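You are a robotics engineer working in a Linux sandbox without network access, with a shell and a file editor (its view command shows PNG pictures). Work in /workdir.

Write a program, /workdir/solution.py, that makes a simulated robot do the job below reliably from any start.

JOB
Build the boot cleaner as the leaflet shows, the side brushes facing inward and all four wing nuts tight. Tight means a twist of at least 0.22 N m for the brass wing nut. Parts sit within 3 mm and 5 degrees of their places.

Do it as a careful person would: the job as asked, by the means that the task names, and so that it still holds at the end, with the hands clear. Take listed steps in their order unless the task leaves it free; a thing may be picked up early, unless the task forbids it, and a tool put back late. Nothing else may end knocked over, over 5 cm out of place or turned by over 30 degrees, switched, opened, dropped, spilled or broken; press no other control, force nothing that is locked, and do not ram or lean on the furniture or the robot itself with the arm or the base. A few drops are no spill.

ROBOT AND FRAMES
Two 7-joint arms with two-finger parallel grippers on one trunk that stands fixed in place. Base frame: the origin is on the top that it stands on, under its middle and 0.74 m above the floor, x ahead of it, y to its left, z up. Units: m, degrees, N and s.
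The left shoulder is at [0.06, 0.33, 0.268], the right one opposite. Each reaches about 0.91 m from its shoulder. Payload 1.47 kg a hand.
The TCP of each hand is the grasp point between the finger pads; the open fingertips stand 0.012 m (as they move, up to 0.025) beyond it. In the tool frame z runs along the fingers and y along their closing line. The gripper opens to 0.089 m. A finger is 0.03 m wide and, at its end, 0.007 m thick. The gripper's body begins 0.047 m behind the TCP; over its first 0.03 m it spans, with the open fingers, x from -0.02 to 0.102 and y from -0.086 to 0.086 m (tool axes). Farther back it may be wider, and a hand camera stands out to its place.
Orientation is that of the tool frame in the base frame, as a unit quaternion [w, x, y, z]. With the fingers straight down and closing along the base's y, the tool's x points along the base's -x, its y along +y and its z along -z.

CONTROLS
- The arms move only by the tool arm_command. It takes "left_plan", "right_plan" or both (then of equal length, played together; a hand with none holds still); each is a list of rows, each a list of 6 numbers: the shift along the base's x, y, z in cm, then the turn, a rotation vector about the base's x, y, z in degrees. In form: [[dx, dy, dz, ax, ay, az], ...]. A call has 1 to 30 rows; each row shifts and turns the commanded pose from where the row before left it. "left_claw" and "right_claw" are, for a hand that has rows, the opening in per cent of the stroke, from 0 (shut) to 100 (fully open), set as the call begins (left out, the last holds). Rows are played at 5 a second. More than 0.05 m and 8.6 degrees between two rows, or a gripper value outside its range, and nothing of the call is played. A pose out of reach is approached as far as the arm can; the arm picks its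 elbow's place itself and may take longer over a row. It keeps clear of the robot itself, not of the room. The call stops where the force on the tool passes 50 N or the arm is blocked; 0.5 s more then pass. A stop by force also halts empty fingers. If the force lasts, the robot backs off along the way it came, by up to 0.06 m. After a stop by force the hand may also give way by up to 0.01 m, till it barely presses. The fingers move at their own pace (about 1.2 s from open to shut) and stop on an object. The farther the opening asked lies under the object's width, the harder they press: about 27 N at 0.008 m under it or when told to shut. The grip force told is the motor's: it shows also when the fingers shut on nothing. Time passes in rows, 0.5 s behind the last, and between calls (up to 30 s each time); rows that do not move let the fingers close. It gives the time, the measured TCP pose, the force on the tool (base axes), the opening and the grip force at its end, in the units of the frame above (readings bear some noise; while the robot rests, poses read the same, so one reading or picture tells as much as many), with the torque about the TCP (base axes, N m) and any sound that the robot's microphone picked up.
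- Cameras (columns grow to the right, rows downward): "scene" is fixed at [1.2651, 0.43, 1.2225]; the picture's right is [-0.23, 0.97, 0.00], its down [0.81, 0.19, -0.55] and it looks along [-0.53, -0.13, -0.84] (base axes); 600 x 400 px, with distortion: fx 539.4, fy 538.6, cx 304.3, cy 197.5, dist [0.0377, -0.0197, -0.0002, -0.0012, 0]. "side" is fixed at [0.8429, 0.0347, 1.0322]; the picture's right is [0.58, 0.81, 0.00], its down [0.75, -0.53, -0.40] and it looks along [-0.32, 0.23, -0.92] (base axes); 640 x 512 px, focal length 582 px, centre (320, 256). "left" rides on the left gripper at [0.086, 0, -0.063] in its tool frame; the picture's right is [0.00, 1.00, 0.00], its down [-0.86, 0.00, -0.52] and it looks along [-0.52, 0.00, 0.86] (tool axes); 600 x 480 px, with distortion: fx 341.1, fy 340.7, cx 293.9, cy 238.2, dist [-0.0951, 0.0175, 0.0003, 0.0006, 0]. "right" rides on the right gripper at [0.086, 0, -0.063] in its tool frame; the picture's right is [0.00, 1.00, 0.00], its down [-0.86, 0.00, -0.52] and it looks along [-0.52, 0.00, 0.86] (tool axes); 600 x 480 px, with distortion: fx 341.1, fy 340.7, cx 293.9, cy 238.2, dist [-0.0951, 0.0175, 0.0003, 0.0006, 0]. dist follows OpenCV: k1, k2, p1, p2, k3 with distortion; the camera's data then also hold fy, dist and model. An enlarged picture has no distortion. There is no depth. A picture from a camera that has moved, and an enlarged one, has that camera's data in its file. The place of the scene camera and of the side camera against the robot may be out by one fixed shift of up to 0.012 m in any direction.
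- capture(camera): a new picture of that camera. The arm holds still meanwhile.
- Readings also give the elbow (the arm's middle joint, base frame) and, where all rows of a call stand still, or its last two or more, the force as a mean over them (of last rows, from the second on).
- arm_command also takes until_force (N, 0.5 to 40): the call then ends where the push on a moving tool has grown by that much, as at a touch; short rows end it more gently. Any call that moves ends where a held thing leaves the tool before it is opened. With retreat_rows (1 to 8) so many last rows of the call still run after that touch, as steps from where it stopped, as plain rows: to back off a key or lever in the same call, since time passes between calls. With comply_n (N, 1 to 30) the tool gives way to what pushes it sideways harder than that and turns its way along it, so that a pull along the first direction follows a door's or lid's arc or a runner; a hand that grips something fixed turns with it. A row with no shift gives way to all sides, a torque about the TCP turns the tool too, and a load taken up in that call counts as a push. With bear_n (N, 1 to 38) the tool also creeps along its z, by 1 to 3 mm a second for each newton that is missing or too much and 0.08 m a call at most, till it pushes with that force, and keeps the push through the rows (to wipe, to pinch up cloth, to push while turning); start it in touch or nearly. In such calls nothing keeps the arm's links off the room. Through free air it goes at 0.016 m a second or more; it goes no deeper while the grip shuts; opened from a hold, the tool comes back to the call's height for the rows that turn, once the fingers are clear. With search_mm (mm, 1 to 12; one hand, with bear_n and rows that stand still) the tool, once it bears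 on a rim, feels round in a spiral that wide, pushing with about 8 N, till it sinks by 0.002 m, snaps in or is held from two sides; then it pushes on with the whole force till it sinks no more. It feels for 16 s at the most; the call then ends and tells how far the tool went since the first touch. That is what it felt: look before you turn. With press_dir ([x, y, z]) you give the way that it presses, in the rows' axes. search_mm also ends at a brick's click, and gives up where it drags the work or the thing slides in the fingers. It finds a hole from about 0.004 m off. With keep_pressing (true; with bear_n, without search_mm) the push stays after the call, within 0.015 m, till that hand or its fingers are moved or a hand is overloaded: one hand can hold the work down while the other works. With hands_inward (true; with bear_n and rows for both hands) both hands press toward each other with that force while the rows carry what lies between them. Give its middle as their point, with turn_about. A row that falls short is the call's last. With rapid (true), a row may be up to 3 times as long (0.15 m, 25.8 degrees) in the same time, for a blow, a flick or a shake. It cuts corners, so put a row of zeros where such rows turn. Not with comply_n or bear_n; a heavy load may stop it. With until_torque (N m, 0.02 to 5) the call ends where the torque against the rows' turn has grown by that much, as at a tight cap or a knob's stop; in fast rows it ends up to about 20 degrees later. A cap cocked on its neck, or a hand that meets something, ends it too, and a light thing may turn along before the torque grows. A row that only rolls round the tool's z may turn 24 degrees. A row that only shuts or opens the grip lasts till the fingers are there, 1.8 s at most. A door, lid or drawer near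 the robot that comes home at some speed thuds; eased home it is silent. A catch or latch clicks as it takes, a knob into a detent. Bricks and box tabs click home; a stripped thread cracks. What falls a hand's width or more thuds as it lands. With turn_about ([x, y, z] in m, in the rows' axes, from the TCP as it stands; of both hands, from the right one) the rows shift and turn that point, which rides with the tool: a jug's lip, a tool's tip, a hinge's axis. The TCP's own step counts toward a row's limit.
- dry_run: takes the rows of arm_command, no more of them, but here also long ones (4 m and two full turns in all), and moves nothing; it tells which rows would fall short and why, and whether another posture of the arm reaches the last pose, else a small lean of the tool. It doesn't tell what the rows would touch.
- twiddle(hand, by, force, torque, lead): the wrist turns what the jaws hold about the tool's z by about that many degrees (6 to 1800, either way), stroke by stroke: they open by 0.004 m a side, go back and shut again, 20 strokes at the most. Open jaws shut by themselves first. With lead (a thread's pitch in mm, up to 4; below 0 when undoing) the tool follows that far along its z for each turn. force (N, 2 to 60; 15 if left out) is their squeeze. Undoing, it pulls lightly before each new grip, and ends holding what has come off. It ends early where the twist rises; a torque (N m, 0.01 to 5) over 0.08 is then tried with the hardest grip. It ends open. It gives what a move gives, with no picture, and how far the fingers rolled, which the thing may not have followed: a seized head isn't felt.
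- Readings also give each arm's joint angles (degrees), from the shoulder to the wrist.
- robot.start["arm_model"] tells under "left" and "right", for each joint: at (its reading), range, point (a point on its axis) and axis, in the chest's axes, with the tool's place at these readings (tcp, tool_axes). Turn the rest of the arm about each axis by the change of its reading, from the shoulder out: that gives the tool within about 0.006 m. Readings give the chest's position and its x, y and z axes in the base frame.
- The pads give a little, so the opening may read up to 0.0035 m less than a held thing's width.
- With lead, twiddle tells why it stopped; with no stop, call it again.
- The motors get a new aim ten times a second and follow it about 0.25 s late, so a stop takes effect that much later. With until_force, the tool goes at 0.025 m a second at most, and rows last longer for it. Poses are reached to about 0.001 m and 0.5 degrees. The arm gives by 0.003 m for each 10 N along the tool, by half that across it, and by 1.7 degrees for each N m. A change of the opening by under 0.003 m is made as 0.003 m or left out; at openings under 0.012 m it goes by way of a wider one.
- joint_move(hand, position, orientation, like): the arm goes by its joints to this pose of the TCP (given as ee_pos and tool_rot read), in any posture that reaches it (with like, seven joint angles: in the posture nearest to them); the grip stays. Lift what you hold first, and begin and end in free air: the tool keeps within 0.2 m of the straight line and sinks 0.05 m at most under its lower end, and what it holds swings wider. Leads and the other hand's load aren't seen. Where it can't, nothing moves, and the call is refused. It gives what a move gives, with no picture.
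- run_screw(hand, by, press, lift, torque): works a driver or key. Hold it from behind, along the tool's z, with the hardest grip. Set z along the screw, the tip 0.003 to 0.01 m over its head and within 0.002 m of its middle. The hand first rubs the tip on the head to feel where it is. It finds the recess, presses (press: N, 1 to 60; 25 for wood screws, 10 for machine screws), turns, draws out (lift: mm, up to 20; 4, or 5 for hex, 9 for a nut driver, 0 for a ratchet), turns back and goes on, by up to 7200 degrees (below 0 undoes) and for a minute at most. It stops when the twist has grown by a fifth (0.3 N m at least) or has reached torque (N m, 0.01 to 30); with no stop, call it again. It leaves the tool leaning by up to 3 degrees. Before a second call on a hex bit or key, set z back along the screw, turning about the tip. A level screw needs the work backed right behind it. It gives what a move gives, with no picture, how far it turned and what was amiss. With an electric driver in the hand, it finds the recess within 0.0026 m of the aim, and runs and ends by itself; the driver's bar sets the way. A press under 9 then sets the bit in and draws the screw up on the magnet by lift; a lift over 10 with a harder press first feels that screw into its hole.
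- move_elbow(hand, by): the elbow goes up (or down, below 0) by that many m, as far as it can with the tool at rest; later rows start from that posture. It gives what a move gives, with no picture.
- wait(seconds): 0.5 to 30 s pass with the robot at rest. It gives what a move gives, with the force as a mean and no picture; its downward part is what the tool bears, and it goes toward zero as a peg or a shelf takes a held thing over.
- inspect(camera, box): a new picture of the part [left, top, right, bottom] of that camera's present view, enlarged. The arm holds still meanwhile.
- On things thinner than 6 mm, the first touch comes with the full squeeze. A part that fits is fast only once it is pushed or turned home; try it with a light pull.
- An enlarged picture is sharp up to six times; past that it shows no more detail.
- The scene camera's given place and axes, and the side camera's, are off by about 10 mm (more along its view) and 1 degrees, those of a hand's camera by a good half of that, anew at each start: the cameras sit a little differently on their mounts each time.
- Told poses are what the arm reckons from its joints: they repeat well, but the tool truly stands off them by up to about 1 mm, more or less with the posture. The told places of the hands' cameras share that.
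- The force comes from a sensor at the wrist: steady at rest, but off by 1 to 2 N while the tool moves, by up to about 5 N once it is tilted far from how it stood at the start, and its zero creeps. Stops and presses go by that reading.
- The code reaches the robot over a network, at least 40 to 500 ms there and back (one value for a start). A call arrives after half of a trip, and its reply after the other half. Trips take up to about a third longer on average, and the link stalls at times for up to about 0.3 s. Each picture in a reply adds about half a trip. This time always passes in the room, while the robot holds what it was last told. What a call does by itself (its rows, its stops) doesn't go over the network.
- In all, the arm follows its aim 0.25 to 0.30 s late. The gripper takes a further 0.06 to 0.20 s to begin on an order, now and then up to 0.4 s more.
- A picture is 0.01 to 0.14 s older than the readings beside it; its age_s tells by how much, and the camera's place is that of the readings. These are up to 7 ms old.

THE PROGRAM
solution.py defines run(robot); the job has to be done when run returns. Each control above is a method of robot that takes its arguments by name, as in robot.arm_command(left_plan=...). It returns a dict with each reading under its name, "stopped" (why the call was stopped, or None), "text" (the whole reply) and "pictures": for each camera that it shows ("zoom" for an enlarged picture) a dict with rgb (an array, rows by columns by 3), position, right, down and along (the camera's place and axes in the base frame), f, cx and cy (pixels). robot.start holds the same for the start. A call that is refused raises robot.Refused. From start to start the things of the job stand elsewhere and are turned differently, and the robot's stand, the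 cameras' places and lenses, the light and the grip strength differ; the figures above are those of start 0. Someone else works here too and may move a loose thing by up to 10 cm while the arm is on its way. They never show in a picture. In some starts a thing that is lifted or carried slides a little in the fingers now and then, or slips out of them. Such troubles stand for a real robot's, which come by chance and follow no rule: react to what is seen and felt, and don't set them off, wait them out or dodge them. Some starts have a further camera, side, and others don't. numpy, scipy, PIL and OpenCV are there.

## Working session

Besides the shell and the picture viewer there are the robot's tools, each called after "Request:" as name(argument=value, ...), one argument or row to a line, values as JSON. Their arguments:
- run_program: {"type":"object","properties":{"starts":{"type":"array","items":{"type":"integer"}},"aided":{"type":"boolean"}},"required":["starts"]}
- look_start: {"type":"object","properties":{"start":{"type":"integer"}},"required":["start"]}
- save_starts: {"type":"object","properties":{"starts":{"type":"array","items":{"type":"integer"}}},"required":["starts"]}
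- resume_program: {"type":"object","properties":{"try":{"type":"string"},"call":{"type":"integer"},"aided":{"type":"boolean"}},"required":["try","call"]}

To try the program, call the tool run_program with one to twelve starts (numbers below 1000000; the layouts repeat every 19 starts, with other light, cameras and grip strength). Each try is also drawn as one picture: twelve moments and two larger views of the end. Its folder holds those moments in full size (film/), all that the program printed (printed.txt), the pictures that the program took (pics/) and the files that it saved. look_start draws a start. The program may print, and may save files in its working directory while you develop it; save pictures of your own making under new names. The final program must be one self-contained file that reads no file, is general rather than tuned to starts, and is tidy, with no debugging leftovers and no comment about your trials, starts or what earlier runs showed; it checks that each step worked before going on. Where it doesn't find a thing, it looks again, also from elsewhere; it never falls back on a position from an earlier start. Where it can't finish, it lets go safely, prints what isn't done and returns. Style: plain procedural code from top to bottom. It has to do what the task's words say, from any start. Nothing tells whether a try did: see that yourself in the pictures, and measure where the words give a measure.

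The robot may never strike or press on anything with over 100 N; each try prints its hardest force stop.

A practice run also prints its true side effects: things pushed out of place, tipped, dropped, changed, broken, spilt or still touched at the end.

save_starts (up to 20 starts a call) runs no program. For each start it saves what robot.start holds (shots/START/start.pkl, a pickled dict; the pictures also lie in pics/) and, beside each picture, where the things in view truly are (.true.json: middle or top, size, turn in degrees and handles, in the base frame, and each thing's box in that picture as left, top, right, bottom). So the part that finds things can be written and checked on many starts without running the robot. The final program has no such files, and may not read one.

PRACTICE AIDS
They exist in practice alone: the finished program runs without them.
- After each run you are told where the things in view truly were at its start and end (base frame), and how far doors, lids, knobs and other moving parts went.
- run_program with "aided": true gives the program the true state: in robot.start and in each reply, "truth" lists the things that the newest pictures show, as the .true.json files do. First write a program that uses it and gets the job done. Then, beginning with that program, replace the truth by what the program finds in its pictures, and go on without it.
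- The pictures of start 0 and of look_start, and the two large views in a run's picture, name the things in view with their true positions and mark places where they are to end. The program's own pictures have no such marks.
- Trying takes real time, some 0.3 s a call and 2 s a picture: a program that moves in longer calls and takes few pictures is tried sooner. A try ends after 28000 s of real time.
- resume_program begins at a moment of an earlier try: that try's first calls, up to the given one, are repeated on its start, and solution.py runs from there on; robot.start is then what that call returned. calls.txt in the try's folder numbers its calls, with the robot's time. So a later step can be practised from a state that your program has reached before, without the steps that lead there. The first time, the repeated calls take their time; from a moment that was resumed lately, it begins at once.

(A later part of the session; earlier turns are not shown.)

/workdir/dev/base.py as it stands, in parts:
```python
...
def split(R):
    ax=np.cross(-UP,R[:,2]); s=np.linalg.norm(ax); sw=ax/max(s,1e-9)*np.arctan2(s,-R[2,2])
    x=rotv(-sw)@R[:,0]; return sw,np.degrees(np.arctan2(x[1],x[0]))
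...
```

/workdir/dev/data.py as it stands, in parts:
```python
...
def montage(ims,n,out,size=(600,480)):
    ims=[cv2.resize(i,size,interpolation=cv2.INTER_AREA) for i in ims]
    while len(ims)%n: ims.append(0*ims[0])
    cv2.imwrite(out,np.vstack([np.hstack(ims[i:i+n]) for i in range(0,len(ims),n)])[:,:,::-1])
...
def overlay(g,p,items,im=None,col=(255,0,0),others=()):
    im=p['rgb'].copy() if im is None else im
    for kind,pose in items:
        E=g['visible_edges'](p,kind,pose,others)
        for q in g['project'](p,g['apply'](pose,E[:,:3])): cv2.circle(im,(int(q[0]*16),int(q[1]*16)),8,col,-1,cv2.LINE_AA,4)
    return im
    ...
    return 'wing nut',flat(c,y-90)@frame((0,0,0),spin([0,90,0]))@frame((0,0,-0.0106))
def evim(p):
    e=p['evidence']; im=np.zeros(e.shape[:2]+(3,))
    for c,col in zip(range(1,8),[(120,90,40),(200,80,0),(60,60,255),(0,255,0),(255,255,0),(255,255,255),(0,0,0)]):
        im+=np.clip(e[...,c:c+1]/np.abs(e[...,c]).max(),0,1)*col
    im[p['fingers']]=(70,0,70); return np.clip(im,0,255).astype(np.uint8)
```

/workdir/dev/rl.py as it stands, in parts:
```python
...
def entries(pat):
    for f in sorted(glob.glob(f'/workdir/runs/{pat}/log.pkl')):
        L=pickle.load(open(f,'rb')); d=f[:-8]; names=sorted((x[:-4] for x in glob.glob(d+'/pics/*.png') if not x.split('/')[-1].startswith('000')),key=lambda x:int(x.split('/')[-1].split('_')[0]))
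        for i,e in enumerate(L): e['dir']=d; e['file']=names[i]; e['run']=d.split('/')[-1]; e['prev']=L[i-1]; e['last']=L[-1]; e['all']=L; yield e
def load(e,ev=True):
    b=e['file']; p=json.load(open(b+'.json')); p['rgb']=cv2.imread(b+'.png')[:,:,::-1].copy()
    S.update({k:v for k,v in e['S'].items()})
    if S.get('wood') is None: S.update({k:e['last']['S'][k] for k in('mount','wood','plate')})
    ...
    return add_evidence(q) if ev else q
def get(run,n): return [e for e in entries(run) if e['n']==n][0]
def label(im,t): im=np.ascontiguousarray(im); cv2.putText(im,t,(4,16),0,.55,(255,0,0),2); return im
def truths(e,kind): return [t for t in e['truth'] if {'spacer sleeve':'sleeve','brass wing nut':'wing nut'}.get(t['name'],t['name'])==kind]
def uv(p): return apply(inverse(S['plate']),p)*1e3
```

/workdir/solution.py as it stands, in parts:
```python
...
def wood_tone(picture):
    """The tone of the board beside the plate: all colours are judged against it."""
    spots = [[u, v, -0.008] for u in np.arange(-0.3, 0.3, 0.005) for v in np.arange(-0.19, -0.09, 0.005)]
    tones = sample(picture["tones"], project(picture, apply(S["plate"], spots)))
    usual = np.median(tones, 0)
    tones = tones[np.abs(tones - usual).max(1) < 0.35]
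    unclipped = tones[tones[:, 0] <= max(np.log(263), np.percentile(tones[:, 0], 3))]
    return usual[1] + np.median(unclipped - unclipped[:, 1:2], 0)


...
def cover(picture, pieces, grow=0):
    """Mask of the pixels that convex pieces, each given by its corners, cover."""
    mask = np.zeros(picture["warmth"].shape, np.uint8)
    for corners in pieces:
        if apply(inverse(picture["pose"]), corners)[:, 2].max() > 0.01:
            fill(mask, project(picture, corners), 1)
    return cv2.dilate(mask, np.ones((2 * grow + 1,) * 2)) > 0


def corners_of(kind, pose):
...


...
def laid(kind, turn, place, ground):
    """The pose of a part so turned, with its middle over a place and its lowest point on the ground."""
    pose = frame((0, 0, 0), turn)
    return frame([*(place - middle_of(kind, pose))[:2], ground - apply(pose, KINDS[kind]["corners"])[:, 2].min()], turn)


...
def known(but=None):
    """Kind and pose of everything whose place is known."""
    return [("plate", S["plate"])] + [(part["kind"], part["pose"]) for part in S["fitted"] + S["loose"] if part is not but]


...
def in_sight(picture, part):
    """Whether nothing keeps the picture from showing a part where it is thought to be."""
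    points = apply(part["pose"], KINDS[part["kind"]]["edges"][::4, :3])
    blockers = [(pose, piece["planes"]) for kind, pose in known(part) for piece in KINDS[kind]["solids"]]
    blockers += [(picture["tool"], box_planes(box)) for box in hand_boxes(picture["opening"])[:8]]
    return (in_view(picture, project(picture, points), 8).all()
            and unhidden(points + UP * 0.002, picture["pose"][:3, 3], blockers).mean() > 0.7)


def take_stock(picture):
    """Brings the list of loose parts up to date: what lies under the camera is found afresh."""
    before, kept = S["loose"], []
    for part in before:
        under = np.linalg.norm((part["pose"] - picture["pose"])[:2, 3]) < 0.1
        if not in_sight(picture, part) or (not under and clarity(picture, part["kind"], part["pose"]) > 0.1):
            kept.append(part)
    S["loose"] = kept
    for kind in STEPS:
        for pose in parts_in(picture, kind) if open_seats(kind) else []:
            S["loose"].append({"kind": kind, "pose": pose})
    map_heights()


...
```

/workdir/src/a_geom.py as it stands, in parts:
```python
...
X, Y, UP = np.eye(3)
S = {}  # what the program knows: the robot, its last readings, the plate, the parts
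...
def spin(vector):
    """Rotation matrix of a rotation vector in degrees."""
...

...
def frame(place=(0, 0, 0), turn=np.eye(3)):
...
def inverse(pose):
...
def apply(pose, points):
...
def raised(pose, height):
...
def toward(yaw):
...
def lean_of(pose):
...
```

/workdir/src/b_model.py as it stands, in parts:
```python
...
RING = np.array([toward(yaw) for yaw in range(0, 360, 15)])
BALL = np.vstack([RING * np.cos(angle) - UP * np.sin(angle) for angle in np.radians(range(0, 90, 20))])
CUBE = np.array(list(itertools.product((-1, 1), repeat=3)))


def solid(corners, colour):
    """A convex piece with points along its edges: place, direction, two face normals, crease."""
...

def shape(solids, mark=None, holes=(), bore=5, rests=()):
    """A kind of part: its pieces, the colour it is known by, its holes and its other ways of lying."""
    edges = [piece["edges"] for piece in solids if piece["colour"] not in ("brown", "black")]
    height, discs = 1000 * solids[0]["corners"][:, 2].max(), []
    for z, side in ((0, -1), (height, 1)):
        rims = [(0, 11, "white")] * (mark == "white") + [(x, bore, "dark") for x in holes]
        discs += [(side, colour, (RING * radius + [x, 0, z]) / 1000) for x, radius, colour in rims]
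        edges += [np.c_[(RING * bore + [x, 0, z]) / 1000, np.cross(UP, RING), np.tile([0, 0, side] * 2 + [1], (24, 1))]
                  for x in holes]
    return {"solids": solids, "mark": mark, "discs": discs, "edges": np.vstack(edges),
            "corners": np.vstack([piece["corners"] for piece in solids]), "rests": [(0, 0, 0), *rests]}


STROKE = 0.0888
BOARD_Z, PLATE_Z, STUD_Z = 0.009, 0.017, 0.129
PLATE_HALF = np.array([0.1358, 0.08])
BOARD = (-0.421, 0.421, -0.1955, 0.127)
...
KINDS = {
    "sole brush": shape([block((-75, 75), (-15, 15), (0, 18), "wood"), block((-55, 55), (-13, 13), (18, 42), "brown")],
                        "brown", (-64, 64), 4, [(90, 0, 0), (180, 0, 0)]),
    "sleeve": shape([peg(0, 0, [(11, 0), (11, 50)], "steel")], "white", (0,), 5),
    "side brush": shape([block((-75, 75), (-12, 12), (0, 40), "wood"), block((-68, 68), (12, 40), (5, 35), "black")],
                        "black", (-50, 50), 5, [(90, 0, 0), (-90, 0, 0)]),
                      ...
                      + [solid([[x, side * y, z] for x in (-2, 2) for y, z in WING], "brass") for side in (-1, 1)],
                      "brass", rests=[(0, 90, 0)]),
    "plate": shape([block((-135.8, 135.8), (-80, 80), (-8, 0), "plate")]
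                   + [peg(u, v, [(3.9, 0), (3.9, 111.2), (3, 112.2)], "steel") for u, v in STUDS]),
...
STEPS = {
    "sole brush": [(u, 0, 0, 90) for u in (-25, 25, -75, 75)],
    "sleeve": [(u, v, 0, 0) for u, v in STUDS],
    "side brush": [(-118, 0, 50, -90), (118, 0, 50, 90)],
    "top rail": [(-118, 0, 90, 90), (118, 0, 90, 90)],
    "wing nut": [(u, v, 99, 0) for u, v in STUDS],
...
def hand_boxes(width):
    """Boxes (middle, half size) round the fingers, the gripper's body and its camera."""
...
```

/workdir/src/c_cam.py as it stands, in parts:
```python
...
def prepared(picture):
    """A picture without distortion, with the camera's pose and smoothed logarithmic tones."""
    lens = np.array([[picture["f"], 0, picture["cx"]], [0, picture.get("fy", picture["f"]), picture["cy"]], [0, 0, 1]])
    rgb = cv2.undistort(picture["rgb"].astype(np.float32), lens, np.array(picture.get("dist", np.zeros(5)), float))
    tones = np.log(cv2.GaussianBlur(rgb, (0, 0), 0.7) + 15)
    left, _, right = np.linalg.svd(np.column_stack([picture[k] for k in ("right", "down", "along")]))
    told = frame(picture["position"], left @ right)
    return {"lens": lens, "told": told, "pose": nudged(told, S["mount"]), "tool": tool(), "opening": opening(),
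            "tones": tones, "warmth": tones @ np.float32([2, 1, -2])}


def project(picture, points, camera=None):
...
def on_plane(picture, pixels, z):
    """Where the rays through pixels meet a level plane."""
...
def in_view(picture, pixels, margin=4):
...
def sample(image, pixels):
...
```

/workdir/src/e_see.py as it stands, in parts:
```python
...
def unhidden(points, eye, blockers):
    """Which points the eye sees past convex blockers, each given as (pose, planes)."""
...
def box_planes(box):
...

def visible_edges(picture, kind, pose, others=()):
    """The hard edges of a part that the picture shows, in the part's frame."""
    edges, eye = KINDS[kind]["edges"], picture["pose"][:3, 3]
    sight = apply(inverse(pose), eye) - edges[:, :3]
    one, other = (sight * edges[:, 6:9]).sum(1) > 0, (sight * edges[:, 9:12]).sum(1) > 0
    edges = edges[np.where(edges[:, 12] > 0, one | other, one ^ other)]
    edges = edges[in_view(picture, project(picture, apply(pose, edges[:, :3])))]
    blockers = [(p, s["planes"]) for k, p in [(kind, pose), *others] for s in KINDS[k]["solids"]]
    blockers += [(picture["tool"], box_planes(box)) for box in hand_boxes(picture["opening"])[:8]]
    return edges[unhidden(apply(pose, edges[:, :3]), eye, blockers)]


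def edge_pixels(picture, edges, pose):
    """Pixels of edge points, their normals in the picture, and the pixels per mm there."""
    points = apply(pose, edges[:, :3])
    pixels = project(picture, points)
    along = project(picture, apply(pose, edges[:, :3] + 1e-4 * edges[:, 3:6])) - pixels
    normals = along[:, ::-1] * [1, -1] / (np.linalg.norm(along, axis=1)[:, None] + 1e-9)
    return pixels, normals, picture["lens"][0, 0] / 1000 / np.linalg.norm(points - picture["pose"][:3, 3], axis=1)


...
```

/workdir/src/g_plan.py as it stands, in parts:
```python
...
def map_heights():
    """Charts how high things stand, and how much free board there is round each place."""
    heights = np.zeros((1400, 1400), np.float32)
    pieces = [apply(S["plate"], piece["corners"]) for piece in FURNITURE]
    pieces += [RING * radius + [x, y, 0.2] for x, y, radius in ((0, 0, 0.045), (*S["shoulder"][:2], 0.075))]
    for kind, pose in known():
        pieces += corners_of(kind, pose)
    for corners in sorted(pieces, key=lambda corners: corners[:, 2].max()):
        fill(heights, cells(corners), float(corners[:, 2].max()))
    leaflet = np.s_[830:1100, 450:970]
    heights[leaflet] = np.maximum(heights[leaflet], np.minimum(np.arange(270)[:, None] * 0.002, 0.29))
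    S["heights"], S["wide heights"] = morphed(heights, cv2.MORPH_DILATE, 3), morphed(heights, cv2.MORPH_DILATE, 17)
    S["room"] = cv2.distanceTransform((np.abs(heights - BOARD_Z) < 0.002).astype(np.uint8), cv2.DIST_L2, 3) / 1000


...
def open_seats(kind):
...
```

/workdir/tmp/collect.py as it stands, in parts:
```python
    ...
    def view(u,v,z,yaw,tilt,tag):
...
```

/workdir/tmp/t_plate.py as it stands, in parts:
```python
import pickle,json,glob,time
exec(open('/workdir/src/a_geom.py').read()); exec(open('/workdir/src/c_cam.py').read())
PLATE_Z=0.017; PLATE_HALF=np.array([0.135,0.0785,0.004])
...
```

View /workdir/tmp/a.png

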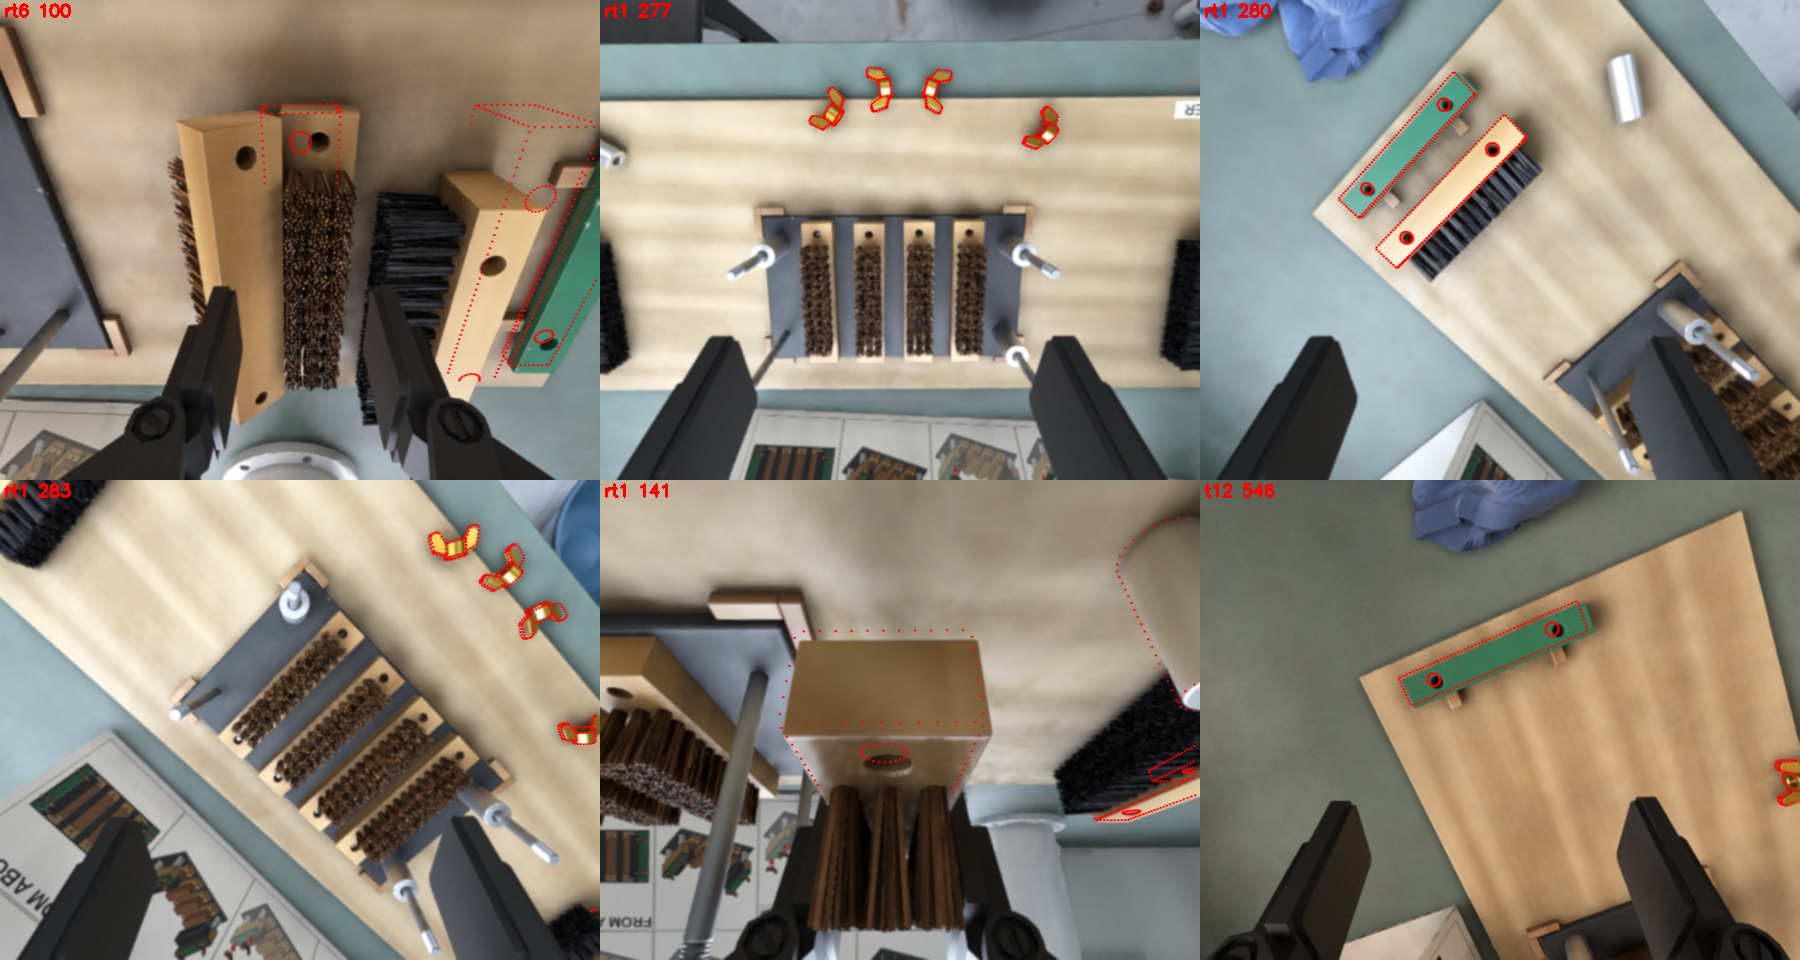

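```bash
cd /workdir && mkdir -p tmp/src_bak2 && cp src/* tmp/src_bak2/ && python - <<'E'
p='src/b_model.py'; s=open(p).read()
s=s.replace('''CUBE = np.array(list(itertools.product((-1, 1), repeat=3)))
''','''CUBE = np.array(list(itertools.product((-1, 1), repeat=3)))
SPHERE = np.array([toward(137.508 * n) * np.sqrt(1 - z * z) + UP * z for n, z in enumerate(np.linspace(-1, 1, 700))])
COLOURS = ["wood", "brown", "black", "green", "brass", "steel"]
''')
a=s.index('def shape('); b=s.index('STROKE =')
s=s[:a]+'''def skin_of(piece, area):
    """Points spread over a piece's faces, one to each area: place, normal, colour."""
    hull = ConvexHull(piece["corners"])
    a, b, c = piece["corners"][hull.simplices].transpose(1, 0, 2)
    ends = np.cumsum(np.linalg.norm(np.cross(b - a, c - a), axis=1) / 2 / area)
    numbers = np.arange(0.5, ends[-1])
    faces = np.searchsorted(ends, numbers)
    s, t = np.outer([0.7549, 0.5698], numbers)[..., None] % 1
    s, t = np.where(s + t > 1, [1 - s, 1 - t], [s, t])
    return np.c_[a[faces] + s * (b - a)[faces] + t * (c - a)[faces], hull.equations[faces, :3],
                 np.full(len(faces), COLOURS.index(piece["colour"]))]


def shape(solids, mark="steel", holes=(), bore=5, rests=()):
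    """A kind of part: its pieces, the colour it is known by, its holes and its other ways of lying."""
    edges = [piece["edges"] for piece in solids if piece["colour"] not in ("brown", "black")]
    area = sum(ConvexHull(piece["corners"]).area for piece in solids) / 500
    skin = np.vstack([skin_of(piece, area) for piece in solids])
    for x in holes:
        skin = skin[np.hypot(1000 * skin[:, 0] - x, 1000 * skin[:, 1]) > bore]
        edges += [np.c_[(RING * bore + [x, 0, z]) / 1000, np.cross(UP, RING), np.tile([0, 0, side] * 2 + [1], (24, 1))]
                  for z, side in ((0, -1), (1000 * solids[0]["corners"][:, 2].max(), 1))]
    corners = np.vstack([piece["corners"] for piece in solids])
    return {"solids": solids, "mark": mark, "edges": np.vstack(edges), "skin": skin, "area": area, "corners": corners,
            "middle": (corners.min(0) + corners.max(0)) / 2, "rests": [(0, 0, 0), *rests]}


'''+s[b:]
s=s.replace('''"steel")], "white", (0,), 5),''','''"steel")], "steel", (0,), 5, [(0, 90, 0)]),''')
s=s.replace('''"brass", rests=[(0, 90, 0)]),''','''"brass", rests=[(0, 90, 0), (0, 123, 0)]),''')
s=s.replace('''(-8, 0), "plate")]''','''(-8, 0), "steel")]''')
open(p,'w').write(s)

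p='src/c_cam.py'; s=open(p).read()
s=s.replace('''    rgb = cv2.undistort(picture["rgb"].astype(np.float32), lens, np.array(picture.get("dist", np.zeros(5)), float))
''','''    grid = cv2.initUndistortRectifyMap(lens, np.array(picture.get("dist", np.zeros(5)), float), None, lens,
                                       picture["rgb"].shape[1::-1], cv2.CV_32FC2)[0]
    rgb = sample(picture["rgb"].astype(np.float32), grid)
''')
open(p,'w').write(s)

p='src/e_see.py'; s=open(p).read()
a=s.index('def visible_edges('); b=s.index('def edge_pixels(')
s=s[:a]+'''def blockers_of(things):
    return [(pose, piece["planes"]) for kind, pose in things for piece in KINDS[kind]["solids"]]


def fingers_in(picture):
    return [(picture["tool"], box_planes(box)) for box in hand_boxes(picture["opening"])[:8]]


def outlining(edges, eye):
    """Which edge points lie on a crease that faces the eye, or on the outline."""
    sight = eye - edges[:, :3]
    one, other = (sight * edges[:, 6:9]).sum(1) > 0, (sight * edges[:, 9:12]).sum(1) > 0
    return np.where(edges[:, 12] > 0, one | other, one ^ other)


def visible_edges(picture, kind, pose, others=()):
    """The hard edges of a part that the picture shows, in the part's frame."""
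    edges, eye = KINDS[kind]["edges"], picture["pose"][:3, 3]
    edges = edges[outlining(edges, apply(inverse(pose), eye))]
    edges = edges[in_view(picture, project(picture, apply(pose, edges[:, :3])))]
    return edges[unhidden(apply(pose, edges[:, :3]), eye, blockers_of([(kind, pose), *others]) + fingers_in(picture))]


'''+s[b:]
open(p,'w').write(s)
E
cat > src/f_find.py <<'E'


# ---------------------------------------------------------------- judging poses by colours and lines

WEIGHTS = np.float32([0.4, 1, 1, 1, 1, 1])  # how much each of the COLOURS counts
LINE_WIDTH = 0.004  # a matching line counts like a matching strip of colour this wide


def above(values, level, softness):
    return np.clip((values - level) / (2 * softness) + 0.5, 0, 1)


def blurred(image, width):
    return cv2.GaussianBlur(image, (0, 0), width)


def morphed(image, how, size):
    return cv2.morphologyEx(image, how, np.ones((int(size) | 1,) * 2))


def fill(image, pixels, value):
    cv2.fillConvexPoly(image, cv2.convexHull((pixels * 16).astype(np.int32)), value, shift=4)


def cover(picture, pieces, grow):
    """Mask of the pixels that convex pieces, each given by its corners, cover."""
    mask = np.zeros(picture["warmth"].shape, np.uint8)
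    for corners in pieces:
        if apply(inverse(picture["pose"]), corners)[:, 2].max() > 0.01:
            fill(mask, project(picture, corners), 1)
    return morphed(mask, cv2.MORPH_DILATE, 2 * grow) > 0


def wood_tone(picture):
    """The tone of the board beside the plate: all colours are judged against it."""
    spots = [[u, v, -0.008] for u in np.arange(-0.3, 0.3, 0.005) for v in np.arange(-0.19, -0.09, 0.005)]
    tones = sample(picture["tones"], project(picture, apply(S["plate"], spots)))
    usual = np.median(tones, 0)
    tones = tones[np.abs(tones - usual).max(1) < 0.35]
    unclipped = tones[tones[:, 0] <= max(np.log(263), np.percentile(tones[:, 0], 3))]
    return usual[1] + np.median(unclipped - unclipped[:, 1:2], 0)


def colour_evidence(tones, mm):
    """For each pixel and colour, from 1 (surely that) to -1 (surely not); glare leaves it open."""
    light, blue = tones[..., 1], tones[..., 2]
    red, yellow = blurred(tones[..., 0] - light, 0.8), blurred(light - blue, 0.8)
    gold, glint = yellow - 1.2 * red, morphed(blue, cv2.MORPH_TOPHAT, 30 * mm)
    rough = blurred(morphed(light, cv2.MORPH_CLOSE, 11) - morphed(light, cv2.MORPH_OPEN, 11), 2)
    bristly = above(rough, 0.12, 0.05) * above(-morphed(blurred(light, 1), cv2.MORPH_OPEN, 5), 0.7, 0.15)
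    brown = bristly * (1 + above(red, 0.05, 0.03)) / 2
    black = bristly * (1 + above(-red, -0.05, 0.03) * above(-yellow, 0.03, 0.04)) / 2
    brass = above(gold, 0.16, 0.06) * above(red, -0.15, 0.05) * above(yellow, 0.12, 0.05)
    shine = above(morphed(light, cv2.MORPH_TOPHAT, 9 * mm), 0.25, 0.1) * morphed(brass, cv2.MORPH_CLOSE, 8 * mm)
    glare = above(blue, 0.15, 0.08) * above(morphed(light, cv2.MORPH_TOPHAT, 18 * mm), 0.25, 0.08)
    glare *= morphed(morphed(brass, cv2.MORPH_OPEN, 2 * mm), cv2.MORPH_DILATE, 26 * mm)
    brass = np.max([brass, shine, 0.9 * glare], 0)
    steel = above(-yellow, 0.08, 0.04) * above(light, -0.5, 0.15) * above(glint, 0.2, 0.1)
    steel *= np.maximum(above(-gold, -0.02, 0.03), above(light, 0.05, 0.1))
    pale = 0.4 * above(blue, -0.05, 0.1) * above(-yellow, 0.05, 0.05)
    wood = np.maximum(above(yellow, 0.06, 0.07) * (1 - bristly) * (1 - brass), pale)
    green = np.maximum(above(yellow - red, 0.22, 0.07) * above(-red, 0.17, 0.05), pale)
    return 2 * np.dstack([wood, brown, black, green, brass, steel]) - 1


def line_evidence(tones):
    """For each pixel, how clearly a line passes and which way, as a vector at twice its angle."""
    dx, dy = (cv2.Sobel(tones, -1, *order, scale=1 / 8) for order in ((1, 0), (0, 1)))
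    power = blurred((dx * dx + dy * dy).sum(2), 3) + 0.018 ** 2
    lines = blurred(np.dstack([(dy * dy - dx * dx).sum(2), -2 * (dx * dy).sum(2)]), 0.8) / power[..., None]
    lines /= np.maximum(np.linalg.norm(lines, axis=2, keepdims=True), 1.5)
    return 0.6 * lines + 0.8 * blurred(lines, 4)


def add_evidence(picture, distance=None):
    """Adds the evidence for colours and lines, for things at about that distance."""
    mm = picture["lens"][0, 0] / (distance or max(picture["pose"][2, 3] - 0.04, 0.1)) / 1000
    fingers = [apply(picture["tool"], box[:3] + box[3:] * CUBE) for box in hand_boxes(picture["opening"])[:8]]
    picture["clear"] = np.pad(~cover(picture, fingers, 1)[2:-2, 2:-2], 2).astype(np.float32)
    picture["colours"] = colour_evidence(picture["tones"] - S["wood"], mm) * picture["clear"][..., None]
    picture["lines"] = line_evidence(picture["tones"]) * picture["clear"][..., None]
    return picture


def without(picture, things):
    """A copy of the picture in which these things' own colours count for nothing else."""
    colours = picture["colours"].copy()
    for number, colour in enumerate(COLOURS):
        pieces = [apply(pose, piece["corners"]) for kind, pose in things for piece in KINDS[kind]["solids"][kind == "plate":]
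                  if colour in (piece["colour"], "wood")]
        taken = cover(picture, pieces, 2)
        colours[taken, number] = np.minimum(colours[taken, number], -0.1)
    return dict(picture, colours=colours)


@functools.lru_cache(None)
def aspects(kind):
    """A part's thinned edges and, for each direction in SPHERE, how much of each skin point and edge point shows."""
    model, blockers, shown, drawn = KINDS[kind], blockers_of([(kind, np.eye(4))]), [], []
    skin, edges = model["skin"], model["edges"][::1 + (len(model["edges"]) > 300)]
    lengths = np.where(edges[:, 12] > 0, 0.0022, 0.003) * len(model["edges"]) / len(edges)
    for direction in SPHERE:
        eye = model["middle"] + 0.2 * direction
        shown.append(model["area"] * np.maximum(skin[:, 3:6] @ direction, 0) * unhidden(skin[:, :3], eye, blockers))
        drawn.append(LINE_WIDTH * lengths * np.linalg.norm(np.cross(edges[:, 3:6], direction), axis=1)
                     * outlining(edges, eye) * unhidden(edges[:, :3], eye, blockers))
    return edges, np.float32(shown), np.float32(drawn)


def matches(picture, kind, poses):
    """For each pose, in pixels: the evidence for its colours and for its lines, and how much of each is in view."""
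    model, (edges, shown, drawn) = KINDS[kind], aspects(kind)
    skin, local = model["skin"], inverse(picture["pose"]) @ poses
    sight = -np.einsum("nji,nj->ni", local[:, :3, :3], local[:, :3, 3]) - model["middle"]
    aspect = (sight @ SPHERE.T).argmax(1)
    scale = (picture["lens"][0, 0] / np.maximum(local[:, 2, :3] @ model["middle"] + local[:, 2, 3], 0.04)) ** 2
    points = np.insert(np.vstack([skin[:, :3], edges[:, :3], edges[:, :3] + 0.001 * edges[:, 3:6]]), 3, 1, axis=1)
    rays = np.float32(picture["lens"] @ local[:, :3]) @ np.float32(points.T)
    pixels = (rays[:, :2] / np.maximum(rays[:, 2:], 0.005)).transpose(0, 2, 1)
    spots, starts, ends = np.split(pixels, [len(skin), len(skin) + len(edges)], axis=1)
    areas = shown[aspect] * WEIGHTS[skin[:, 6].astype(int)]
    if kind == "sleeve":
        areas *= above(poses[:, 2, :3] @ skin[:, 3:6].T, 0.6, 0.2)
    colours = 0
    for number in np.unique(skin[:, 6]).astype(int):
        own = skin[:, 6] == number
        colours += (sample(picture["colours"][..., number], spots[:, own]) * areas[:, own]).sum(1)
    dx, dy = (ends - starts).transpose(2, 0, 1)
    found = sample(picture["lines"], starts)
    found = (found[..., 0] * (dx * dx - dy * dy) + 2 * found[..., 1] * dx * dy) / (dx * dx + dy * dy + 1e-9)
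    return scale * np.array([colours, (found * drawn[aspect]).sum(1), (sample(picture["clear"], spots) * areas).sum(1),
                             (sample(picture["clear"], starts) * drawn[aspect]).sum(1)])


def merit(pictures, kind, poses, place):
    """How much of the pictures each pose explains, in square millimetres at the distance of a place."""
    return sum(matches(picture, kind, poses)[:2].sum(0) / len(pictures)
               * (1000 * apply(inverse(picture["pose"]), place)[2] / picture["lens"][0, 0]) ** 2 for picture in pictures)


def clarity(picture, kind, pose):
    """From -1 to 1: how surely the picture shows a part's colours there, and how surely its lines."""
    sums = matches(picture, kind, pose[None])[:, 0]
    return sums[:2] / (sums[2:] + 30)


def middle_of(kind, pose):
    return apply(pose, KINDS[kind]["middle"])


def climb(pictures, kind, pose, spread, axes=np.eye(4), rounds=10, crowd=120):
    """Searches round a pose, by about spread (mm, degrees) along the given axes, for the one of most merit."""
    pivot, free = frame(middle_of(kind, pose), axes[:3, :3]), np.flatnonzero(spread)
    chance, mean, scatter = np.random.default_rng(0), np.zeros(len(free)), np.eye(len(free))
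    for _ in range(rounds):
        tries = np.vstack([mean, chance.multivariate_normal(mean, scatter, crowd)])
        changes, moves = np.zeros((len(tries), 6)), np.tile(np.eye(4), (len(tries), 1, 1))
        changes[:, free] = tries * np.array(spread)[free]
        moves[:, :3, :3] = Rotation.from_rotvec(changes[:, 3:], degrees=True).as_matrix()
        moves[:, :3, 3] = changes[:, :3] / 1000
        poses = pivot @ moves @ inverse(pivot) @ pose
        merits = merit(pictures, kind, poses, pivot[:3, 3])
        elite = tries[np.argsort(-merits)[:crowd // 8]]
        scatter = 0.25 * scatter + 0.75 * (elite - mean).T @ (elite - mean) / len(elite)
        mean = elite.mean(0)
    return poses[merits.argmax()]


# ---------------------------------------------------------------- finding the parts

def ground_at(points):
    """Height of the bench, the board or the plate under points."""
    u, v, _ = apply(inverse(S["plate"]), points).T
    board = BOARD_Z * ((BOARD[0] < u) & (u < BOARD[1]) & (BOARD[2] < v) & (v < BOARD[3]))
    return np.where((np.abs(u) < PLATE_HALF[0]) & (np.abs(v) < PLATE_HALF[1]), PLATE_Z, board)


def on_bench(points):
    u, v, _ = apply(inverse(S["plate"]), points).T
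    return (np.abs(u) < 0.55) & (-0.26 < v) & (v < np.where(np.abs(u) < 0.27, 0.16, 0.25))


def laid(kind, turn, place, ground):
    """The pose of a part so turned, with its middle over a place and its lowest point on the ground."""
    pose = frame((0, 0, 0), turn)
    return frame([*(place - middle_of(kind, pose))[:2], ground - apply(pose, KINDS[kind]["corners"])[:, 2].min()], turn)


def known(but=None):
    """Kind and pose of everything whose place is known."""
    return [("plate", S["plate"])] + [(part["kind"], part["pose"]) for part in S["fitted"] + S["loose"] if part is not but]


def resting_poses(picture, kind, pixels):
    """For each way of resting, poses at all yaws that put the part at these pixels."""
    groups = []
    for rest in KINDS[kind]["rests"]:
        standing = kind == "sleeve" and not any(rest)
        shapes = np.array([laid(kind, spin(UP * yaw) @ spin(rest), np.zeros(3), 0) for yaw in range(0, 1 if standing else 360, 12)])
        height = middle_of(kind, shapes[0])[2] * (2 if standing else 1)
        ground = ground_at(on_plane(picture, pixels, height + BOARD_Z))[:, None]
        poses = np.repeat(shapes[None], len(pixels), 0)
        poses[..., :3, 3] += (on_plane(picture, pixels, height + ground) - UP * height)[:, None]
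        groups.append(poses.reshape(-1, 4, 4))
    return groups


def best_of(pictures, kind, poses):
    """Of some resting poses, the one that fits best; lifted or tipped if it then fits clearly better."""
    size = 40 * np.ptp(KINDS[kind]["corners"], axis=0).max()
    poses = [climb(pictures, kind, pose, [size, size, 0, 0, 0, 6], rounds=7, crowd=64) for pose in poses]
    place = middle_of(kind, poses[0])
    merits = merit(pictures, kind, np.array(poses), place) * [1.03 if lean_of(pose) < 45 else 1 for pose in poses]
    best = poses[merits.argmax()]
    if len(pictures) > 1 or size > 5:
        free = [climb(pictures, kind, raised(poses[number], 0.003), [3, 3, 6, 10, 10, 5], rounds=14)
                for number in np.argsort(-merits)[:2]]
        gains = merit(pictures, kind, np.array(free), place) - merits.max()
        S["gain"] = gains.max() / abs(merits.max())
        if gains.max() > 0.08 * abs(merits.max()):
            return free[gains.argmax()]
    return best


def parts_in(picture, kind, colour):
    """The poses of the parts of a kind that show by this colour in the picture and aren't known yet."""
    picture, found = without(picture, known()), []
    mm = picture["lens"][0, 0] / picture["pose"][2, 3] / 1000
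    step = round(mm * (3 if kind in ("sleeve", "wing nut") else 6))
    marks = blurred(picture["colours"][..., COLOURS.index(colour)], step / 2)[::step, ::step]
    pixels = np.argwhere(marks > 0.1)[:, ::-1] * step
    pixels = pixels[on_bench(on_plane(picture, pixels, 0.02))]
    pixels = pixels[::len(pixels) // 300 + 1]
    if not len(pixels):
        return []
    groups = resting_poses(picture, kind, pixels)
    hopes = [matches(picture, kind, poses)[:2].sum(0) for poses in groups]
    for _ in range(8):
        first = np.argmax([hope.max() for hope in hopes])
        if hopes[first].max() < 60 * mm ** 2:
            break
        spot = project(picture, middle_of(kind, groups[first][hopes[first].argmax()]))
        spots = [project(picture, poses[:, :3, :3] @ KINDS[kind]["middle"] + poses[:, :3, 3]) for poses in groups]
        near = [np.linalg.norm(others - spot, axis=1) < 20 * mm for others in spots]
        pose = best_of([picture], kind, [poses[close][hope[close].argmax()] for poses, hope, close in zip(groups, hopes, near) if close.any()])
        whole = in_view(picture, project(picture, apply(pose, KINDS[kind]["corners"]))).mean() > 0.9
        colours, lines = clarity(picture, kind, pose)
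        S["dbg"].append((kind, colour, pose, colours, lines, whole))
        if colours > 0.15 and lines > 0.3:
            found += [pose] * int(whole)
            picture = without(picture, [(kind, pose)])
        for poses, hope, close in zip(groups, hopes, near):
            hope[close] = -1
            again = np.argsort(-hope)[:min(1500, (hope > 0).sum())]
            hope[:] = -1
            if len(again):
                hope[again] = matches(picture, kind, poses[again])[:2].sum(0)
    return found


def in_sight(picture, part):
    """Whether nothing keeps the picture from showing a part where it is thought to be."""
    points = apply(part["pose"], KINDS[part["kind"]]["edges"][::4, :3])
    blockers = blockers_of(known(part)) + fingers_in(picture)
    return (in_view(picture, project(picture, points), 8).all()
            and unhidden(points + UP * 0.002, picture["pose"][:3, 3], blockers).mean() > 0.7)


def take_stock(picture):
    """Brings the list of loose parts up to date: what lies under the camera is found afresh."""
    S["loose"] = [part for part in S["loose"] if not in_sight(picture, part) or (
        np.linalg.norm((part["pose"] - picture["pose"])[:2, 3]) > 0.1 and clarity(picture, part["kind"], part["pose"]).min() > 0.1)]
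    for kind, colour in [(kind, KINDS[kind]["mark"]) for kind in STEPS] + [("sole brush", "wood"), ("side brush", "wood")]:
        if open_seats(kind):
            S["loose"] += [{"kind": kind, "pose": pose} for pose in parts_in(picture, kind, colour)]
    map_heights()


def located(pictures, part):
    """A part's exact pose, from several close views."""
    kind, pose = part["kind"], part["pose"]
    pictures = [without(picture, known(part)) for picture in pictures]
    groups = resting_poses(pictures[0], kind, project(pictures[0], middle_of(kind, pose)) + 6 * np.vstack([RING[::4], 0 * X])[:, :2])
    pose = best_of(pictures, kind, [pose] + [poses[merit(pictures, kind, poses, pose[:3, 3]).argmax()] for poses in groups])
    return pose
E
python - <<'E'
p='/workdir/src/g_plan.py'; s=open(p).read()
s=s.replace("pieces += corners_of(kind, pose)",'pieces += [apply(pose, piece["corners"]) for piece in KINDS[kind]["solids"]]')
open(p,'w').write(s)
p='/workdir/dev/data.py'; s=open(p).read()
a=s.index('def evim')
s=s[:a]+'''def evim(p):
    e=p['colours']; im=np.zeros(e.shape[:2]+(3,))
    for c,col in enumerate([(120,90,40),(200,80,0),(60,60,255),(0,255,0),(255,255,0),(255,255,255)]):
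        im+=np.clip(e[...,c:c+1],0,1)*col
    im[p['clear']==0]=(70,0,70); return np.clip(im,0,255).astype(np.uint8)
'''
open(p,'w').write(s)
E
cat > tmp/t18.py <<'E'
# detection from scratch in logged top/survey views
import sys; sys.path.insert(0,'/workdir/dev')
from rl import *
np.set_printoptions(precision=2)
St={}; ims=[]; t0=time.time(); N=0
for e in entries(sys.argv[1]):
    if e['cam']!='left' or e['tool'][2,3]<0.18 or 'still_held' in e['stack'] or 'seated' in e['stack'] or 'find_plate' in e['stack'] or ('calibrate' in e['stack'] and e['tool'][2,3]<0.28): continue
    if e['n']>int(sys.argv[3]) or e['n']<int(sys.argv[2]): continue
    p=load(e); S['loose']=[]; S['dbg']=[]; take_stock(p); N+=1; bad=False
    seats=[middle_of(q['kind'],q['pose']) for q in S['fitted']]
    for kind,col,f,c,l,whole in S['dbg']:
        if not whole: continue
        T=truths(e,kind); d,t=min([(np.linalg.norm(middle_of(kind,f)-t['centre']),t) for t in T],key=lambda x:x[0],default=(1,None))
        le=lean_of(f); le=min(le,180-le) if kind in('sleeve','side brush','top rail') else le
        k='false' if d>0.025 else 'turn' if abs(le-t['tilt'])>25 or d>0.008 else 'true'
        ok=any(q['pose'] is f for q in S['loose'])
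        St.setdefault((kind,col,k),[]).append((c,l))
        if ok and k!='true': print(e['run'],e['n'],k,kind,col,uv(middle_of(kind,f)).round(),round(c,2),round(l,2),round(le),t and t['tilt'],round(d*1e3)); bad=True
    for kind in STEPS:
        for t in truths(e,kind):
            c=np.array(t['centre'])
            if np.linalg.norm((c-p['pose'][:3,3])[:2])<0.13 and in_view(p,project(p,c),90) and p['clear'][tuple(project(p,c)[::-1].astype(int))] and min([np.linalg.norm(c-s) for s in seats]+[np.linalg.norm(c-middle_of(kind,q['pose'])) for q in S['loose'] if q['kind']==kind]+[1])>0.025: print(e['run'],e['n'],'MISS',kind,uv(c).round(),t['tilt']); bad=True
    if bad: ims+=[label(overlay(g,p,[(q['kind'],q['pose']) for q in S['loose']]),str(e['n'])),evim(p)]
print(N,'pics',(time.time()-t0)/N,'s each')
for k,v in sorted(St.items()): v=np.array(v); print(k,len(v),'col',np.percentile(v[:,0],[0,10,50,90,100]),'lin',np.percentile(v[:,1],[0,10,50,90,100]))
if ims: montage(ims[:12],4,sys.argv[4],(480,384))
E
export OMP_NUM_THREADS=1; (python tmp/t18.py 016_start1 0 320 tmp/a.png > tmp/o1 2>&1 & python tmp/t18.py 016_start6 0 135 tmp/b.png > tmp/o2 2>&1; wait); cat tmp/o1 tmp/o2
```

```text
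016_start1 18 turn sole brush brown [186.  17.   5.] 0.74 0.54 12 0 10
016_start1 18 turn top rail green [395.  17.  -3.] 0.92 0.73 0 0 8
016_start1 18 MISS sleeve [ 191. -110.   18.] 0
016_start1 18 MISS sleeve [ 261. -133.   18.] 0
016_start1 24 false sleeve steel [-313. -180.    4.] 0.4 0.37 90 0 62
016_start1 24 false sleeve steel [-361. -179.    4.] 0.33 0.32 90 0 70
016_start1 24 turn top rail green [-394.   18.   -3.] 0.97 0.7 0 0 9
016_start1 28 false sole brush brown [-324.   10.   31.] 0.3 0.74 128 0 76
016_start1 28 false sleeve steel [-89. 177.  -5.] 0.93 0.31 90 0 328
016_start1 28 false sleeve steel [-318.  265.   -5.] 0.5 0.34 90 0 374
016_start1 40 false sleeve steel [133. 165.  -5.] 0.63 0.42 90 0 282
016_start1 40 false sleeve steel [ 30. 170.  -5.] 0.96 0.36 90 0 324
016_start1 68 false sleeve steel [130. 165.  -5.] 0.64 0.37 90 0 282
016_start1 94 false sole brush brown [-325.   10.   32.] 0.38 0.5 120 0 77
016_start1 94 false sleeve steel [-97. 182.  -5.] 0.95 0.34 90 0 329
016_start1 94 turn top rail green [-396.   15.   -3.] 0.99 0.73 0 0 9
016_start1 120 false sole brush brown [-325.    9.   30.] 0.31 0.72 129 0 164
016_start1 120 false sleeve steel [-94. 180.  -5.] 0.96 0.5 90 0 328
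016_start1 120 false sleeve steel [-326.  260.   -5.] 0.51 0.33 90 0 371
016_start1 126 false sleeve steel [-306. -180.    4.] 0.51 0.45 90 0 64
016_start1 126 false sleeve steel [-360. -179.    4.] 0.42 0.32 90 0 70
016_start1 126 false sleeve steel [-114.  186.   -5.] 0.91 0.38 90 0 324
016_start1 126 false sleeve steel [-117.   61.   12.] 0.34 0.32 90 0 216
016_start1 126 turn top rail green [-395.   18.   -3.] 0.95 0.7 0 0 10
016_start1 129 false sleeve steel [-298. -175.    4.] 0.43 0.36 90 0 62
016_start1 129 turn top rail green [-385.   12.   12.] 0.97 0.59 17 0 10
016_start1 150 false sole brush brown [-346.   -8.   27.] 0.49 0.42 149 0 163
016_start1 150 false sleeve steel [-302. -178.    4.] 0.48 0.41 90 0 63
016_start1 150 turn top rail green [-398.   16.   -3.] 0.95 0.67 0 0 10
016_start1 150 MISS sleeve [-257. -104.   18.] 0
016_start1 150 MISS sleeve [-325. -121.   18.] 0
016_start1 176 false sleeve steel [140.  69.  12.] 0.43 0.44 90 0 186
016_start1 176 MISS sleeve [ 191. -110.   18.] 0
016_start1 202 false sleeve steel [-304. -178.    4.] 0.44 0.49 90 0 63
016_start1 202 false sleeve steel [-337. -178.    4.] 0.19 0.33 90 0 60
016_start1 202 turn top rail green [-396.   18.   -3.] 0.98 0.67 0 0 10
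016_start1 202 MISS sleeve [-257. -104.   18.] 0
016_start1 231 false sleeve steel [131.  -6.  12.] 0.83 0.33 90 0 182
016_start1 231 MISS sleeve [ 261. -133.   18.] 0
016_start1 246 false sleeve steel [-317. -179.    4.] 0.48 0.41 90 0 60
016_start1 246 false sleeve steel [-369. -180.    4.] 0.38 0.36 90 0 75
016_start1 246 turn side brush black [-325.    2.   19.] 0.4 0.56 7 0 13
016_start1 246 turn top rail green [-394.   20.   -3.] 0.96 0.65 0 0 10
016_start1 277 false sleeve steel [-2. 42. 12.] 0.67 0.32 90 0 116
016_start1 277 false sleeve steel [-49.  43.  12.] 0.56 0.35 90 0 69
016_start1 277 false sleeve steel [50. 44. 12.] 0.24 0.33 90 0 118
016_start1 280 false sleeve steel [127. 165.  -5.] 0.68 0.31 90 0 217
016_start1 283 false sleeve steel [105. 167.  -5.] 0.8 0.35 90 0 219
016_start1 283 false sleeve steel [ 31. 180.  -5.] 0.76 0.39 90 0 200
016_start1 287 false sleeve steel [-300. -175.    4.] 0.45 0.35 90 0 223
016_start1 287 false sleeve steel [-93. 178.  -5.] 0.96 0.48 90 0 134
016_start1 287 turn top rail green [-398.   18.   -3.] 0.96 0.62 0 0 11
016_start1 290 false sleeve steel [-337. -181.    4.] 0.57 0.4 90 0 257
016_start1 290 false sleeve steel [-382. -181.    4.] 0.3 0.41 90 0 297
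016_start1 290 turn top rail green [-392.   20.   -3.] 0.92 0.66 0 0 10
016_start1 293 false sleeve steel [-299. -182.    4.] 0.46 0.47 90 0 226
016_start1 293 false sleeve steel [-368. -182.    4.] 0.42 0.38 90 0 284
016_start1 293 turn top rail green [-398.   19.   -3.] 0.97 0.76 0 0 11
016_start1 297 false sleeve steel [-2. 33. 12.] 0.92 0.33 90 0 118
016_start1 297 false sleeve steel [ -2. -28.  12.] 0.33 0.34 90 0 118
016_start1 301 turn top rail green [398.  18.  -3.] 0.97 0.7 0 0 10
016_start1 312 false sleeve steel [-300. -167.    4.] 0.39 0.31 90 0 219
016_start1 312 false sleeve steel [-276. -252.   -5.] 0.86 0.32 90 0 259
016_start1 312 turn top rail green [-398.   15.   -3.] 0.98 0.67 0 0 10
016_start1 316 false sleeve steel [-339. -180.    4.] 0.51 0.37 90 0 259
016_start1 316 false sleeve steel [-302. -181.    4.] 0.24 0.48 90 0 228
016_start1 316 false sleeve steel [-380. -180.    4.] 0.22 0.31 90 0 294
016_start1 316 turn top rail green [-395.   19.   -3.] 0.96 0.69 0 0 10
27 pics 2.4622049508271395 s each
('side brush', 'black', 'true') 13 col [0.5  0.52 0.66 0.79 0.79] lin [0.38 0.44 0.66 0.77 0.79]
('side brush', 'black', 'turn') 1 col [0.4 0.4 0.4 0.4 0.4] lin [0.56 0.56 0.56 0.56 0.56]
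('sleeve', 'steel', 'false') 128 col [-0.17  0.13  0.49  0.91  0.97] lin [-0.05  0.09  0.27  0.38  0.5 ]
('sleeve', 'steel', 'true') 18 col [-0.1   0.72  0.88  0.93  0.95] lin [0.48 0.49 0.64 0.71 0.73]
('sleeve', 'steel', 'turn') 2 col [-0.19 -0.19 -0.19 -0.19 -0.19] lin [0.41 0.41 0.41 0.41 0.41]
('sole brush', 'brown', 'false') 4 col [0.3  0.3  0.35 0.46 0.49] lin [0.42 0.44 0.61 0.73 0.74]
('sole brush', 'brown', 'true') 16 col [0.56 0.59 0.7  0.78 0.82] lin [0.39 0.42 0.52 0.67 0.81]
('sole brush', 'brown', 'turn') 1 col [0.74 0.74 0.74 0.74 0.74] lin [0.54 0.54 0.54 0.54 0.54]
('top rail', 'green', 'true') 1 col [0.95 0.95 0.95 0.95 0.95] lin [0.75 0.75 0.75 0.75 0.75]
('top rail', 'green', 'turn') 14 col [0.92 0.93 0.96 0.98 0.99] lin [0.59 0.63 0.68 0.73 0.76]
('wing nut', 'brass', 'true') 45 col [0.34 0.55 0.75 0.83 0.86] lin [0.17 0.23 0.35 0.46 0.51]
('wing nut', 'brass', 'turn') 6 col [0.2  0.26 0.41 0.58 0.65] lin [0.05 0.08 0.15 0.2  0.21]
016_start6 16 false sleeve steel [129. 161.  -6.] 0.8 0.41 90 0 268
016_start6 16 false sleeve steel [213. 162.  -6.] 0.62 0.32 90 0 259
016_start6 16 turn top rail green [395.  18.  -4.] 0.91 0.73 0 0 8
016_start6 16 MISS sleeve [204. -95.  17.] 0
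016_start6 16 MISS sleeve [ 250. -120.   17.] 0
016_start6 18 false sole brush brown [204.  19. -14.] 0.8 0.52 8 0 31
016_start6 18 false sleeve steel [ -2. 159.  -6.] 0.87 0.45 90 0 297
016_start6 18 false sleeve steel [-69. 160.  -6.] 0.57 0.39 90 0 297
016_start6 18 MISS sleeve [ -16. -137.   17.] 0
016_start6 21 false sleeve steel [-305. -180.    3.] 0.52 0.48 90 0 150
016_start6 21 false sleeve steel [-111.  171.   -6.] 0.66 0.47 90 0 298
016_start6 21 turn side brush black [-324.    4.   12.] 0.59 0.42 0 0 11
016_start6 21 turn top rail green [-396.   18.   -4.] 0.94 0.7 0 0 9
016_start6 21 MISS sleeve [-169. -120.   17.] 0
016_start6 24 false sleeve steel [131. 158.  -6.] 0.9 0.46 90 0 265
016_start6 24 false sleeve steel [195. 160.  -6.] 0.74 0.37 90 0 256
016_start6 24 false sleeve steel [232. 158.  -6.] 0.39 0.39 90 0 256
016_start6 51 false sleeve steel [ -7. 165.  -6.] 0.88 0.53 90 0 303
016_start6 51 false sleeve steel [-91. 163.  -6.] 0.8 0.5 90 0 294
016_start6 51 false sleeve steel [-73. 157.  -6.] 0.17 0.36 90 0 294
016_start6 51 MISS sole brush [-252.   16.   13.] 0
016_start6 68 false sleeve steel [129. 155.  -6.] 0.83 0.38 90 0 263
016_start6 68 false sleeve steel [212. 159.  -6.] 0.77 0.34 90 0 255
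016_start6 68 MISS sleeve [204. -95.  17.] 0
016_start6 97 false sleeve steel [-110.  171.   -6.] 0.82 0.48 90 0 298
016_start6 108 false sleeve steel [-109.  171.   -6.] 0.79 0.49 90 0 298
016_start6 108 MISS side brush [-315.   45.   12.] 0
016_start6 119 false sleeve steel [-110.  167.   -6.] 0.79 0.38 90 0 294
016_start6 119 MISS side brush [-315.   45.   12.] 0
016_start6 130 false sleeve steel [-109.  169.   -6.] 0.81 0.39 90 0 296
016_start6 130 MISS side brush [-316.   44.   12.] 0
10 pics 4.63935284614563 s each
('side brush', 'black', 'true') 1 col [0.47 0.47 0.47 0.47 0.47] lin [0.61 0.61 0.61 0.61 0.61]
('side brush', 'black', 'turn') 1 col [0.59 0.59 0.59 0.59 0.59] lin [0.42 0.42 0.42 0.42 0.42]
('sleeve', 'steel', 'false') 71 col [0.08 0.26 0.7  0.84 0.92] lin [-0.01  0.17  0.24  0.45  0.53]
('sleeve', 'steel', 'true') 2 col [0.93 0.93 0.93 0.94 0.94] lin [0.64 0.66 0.71 0.77 0.78]
('sole brush', 'brown', 'false') 1 col [0.8 0.8 0.8 0.8 0.8] lin [0.52 0.52 0.52 0.52 0.52]
('sole brush', 'brown', 'true') 10 col [0.59 0.6  0.73 0.77 0.82] lin [0.41 0.43 0.52 0.61 0.61]
('top rail', 'green', 'true') 1 col [-0.12 -0.12 -0.12 -0.12 -0.12] lin [0.77 0.77 0.77 0.77 0.77]
('top rail', 'green', 'turn') 2 col [0.91 0.92 0.93 0.94 0.94] lin [0.7  0.71 0.72 0.72 0.73]
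('wing nut', 'brass', 'true') 9 col [0.56 0.7  0.79 0.87 0.89] lin [0.22 0.28 0.38 0.39 0.39]
('wing nut', 'brass', 'turn') 4 col [0.13 0.19 0.38 0.44 0.45] lin [0.05 0.06 0.13 0.16 0.17]
```

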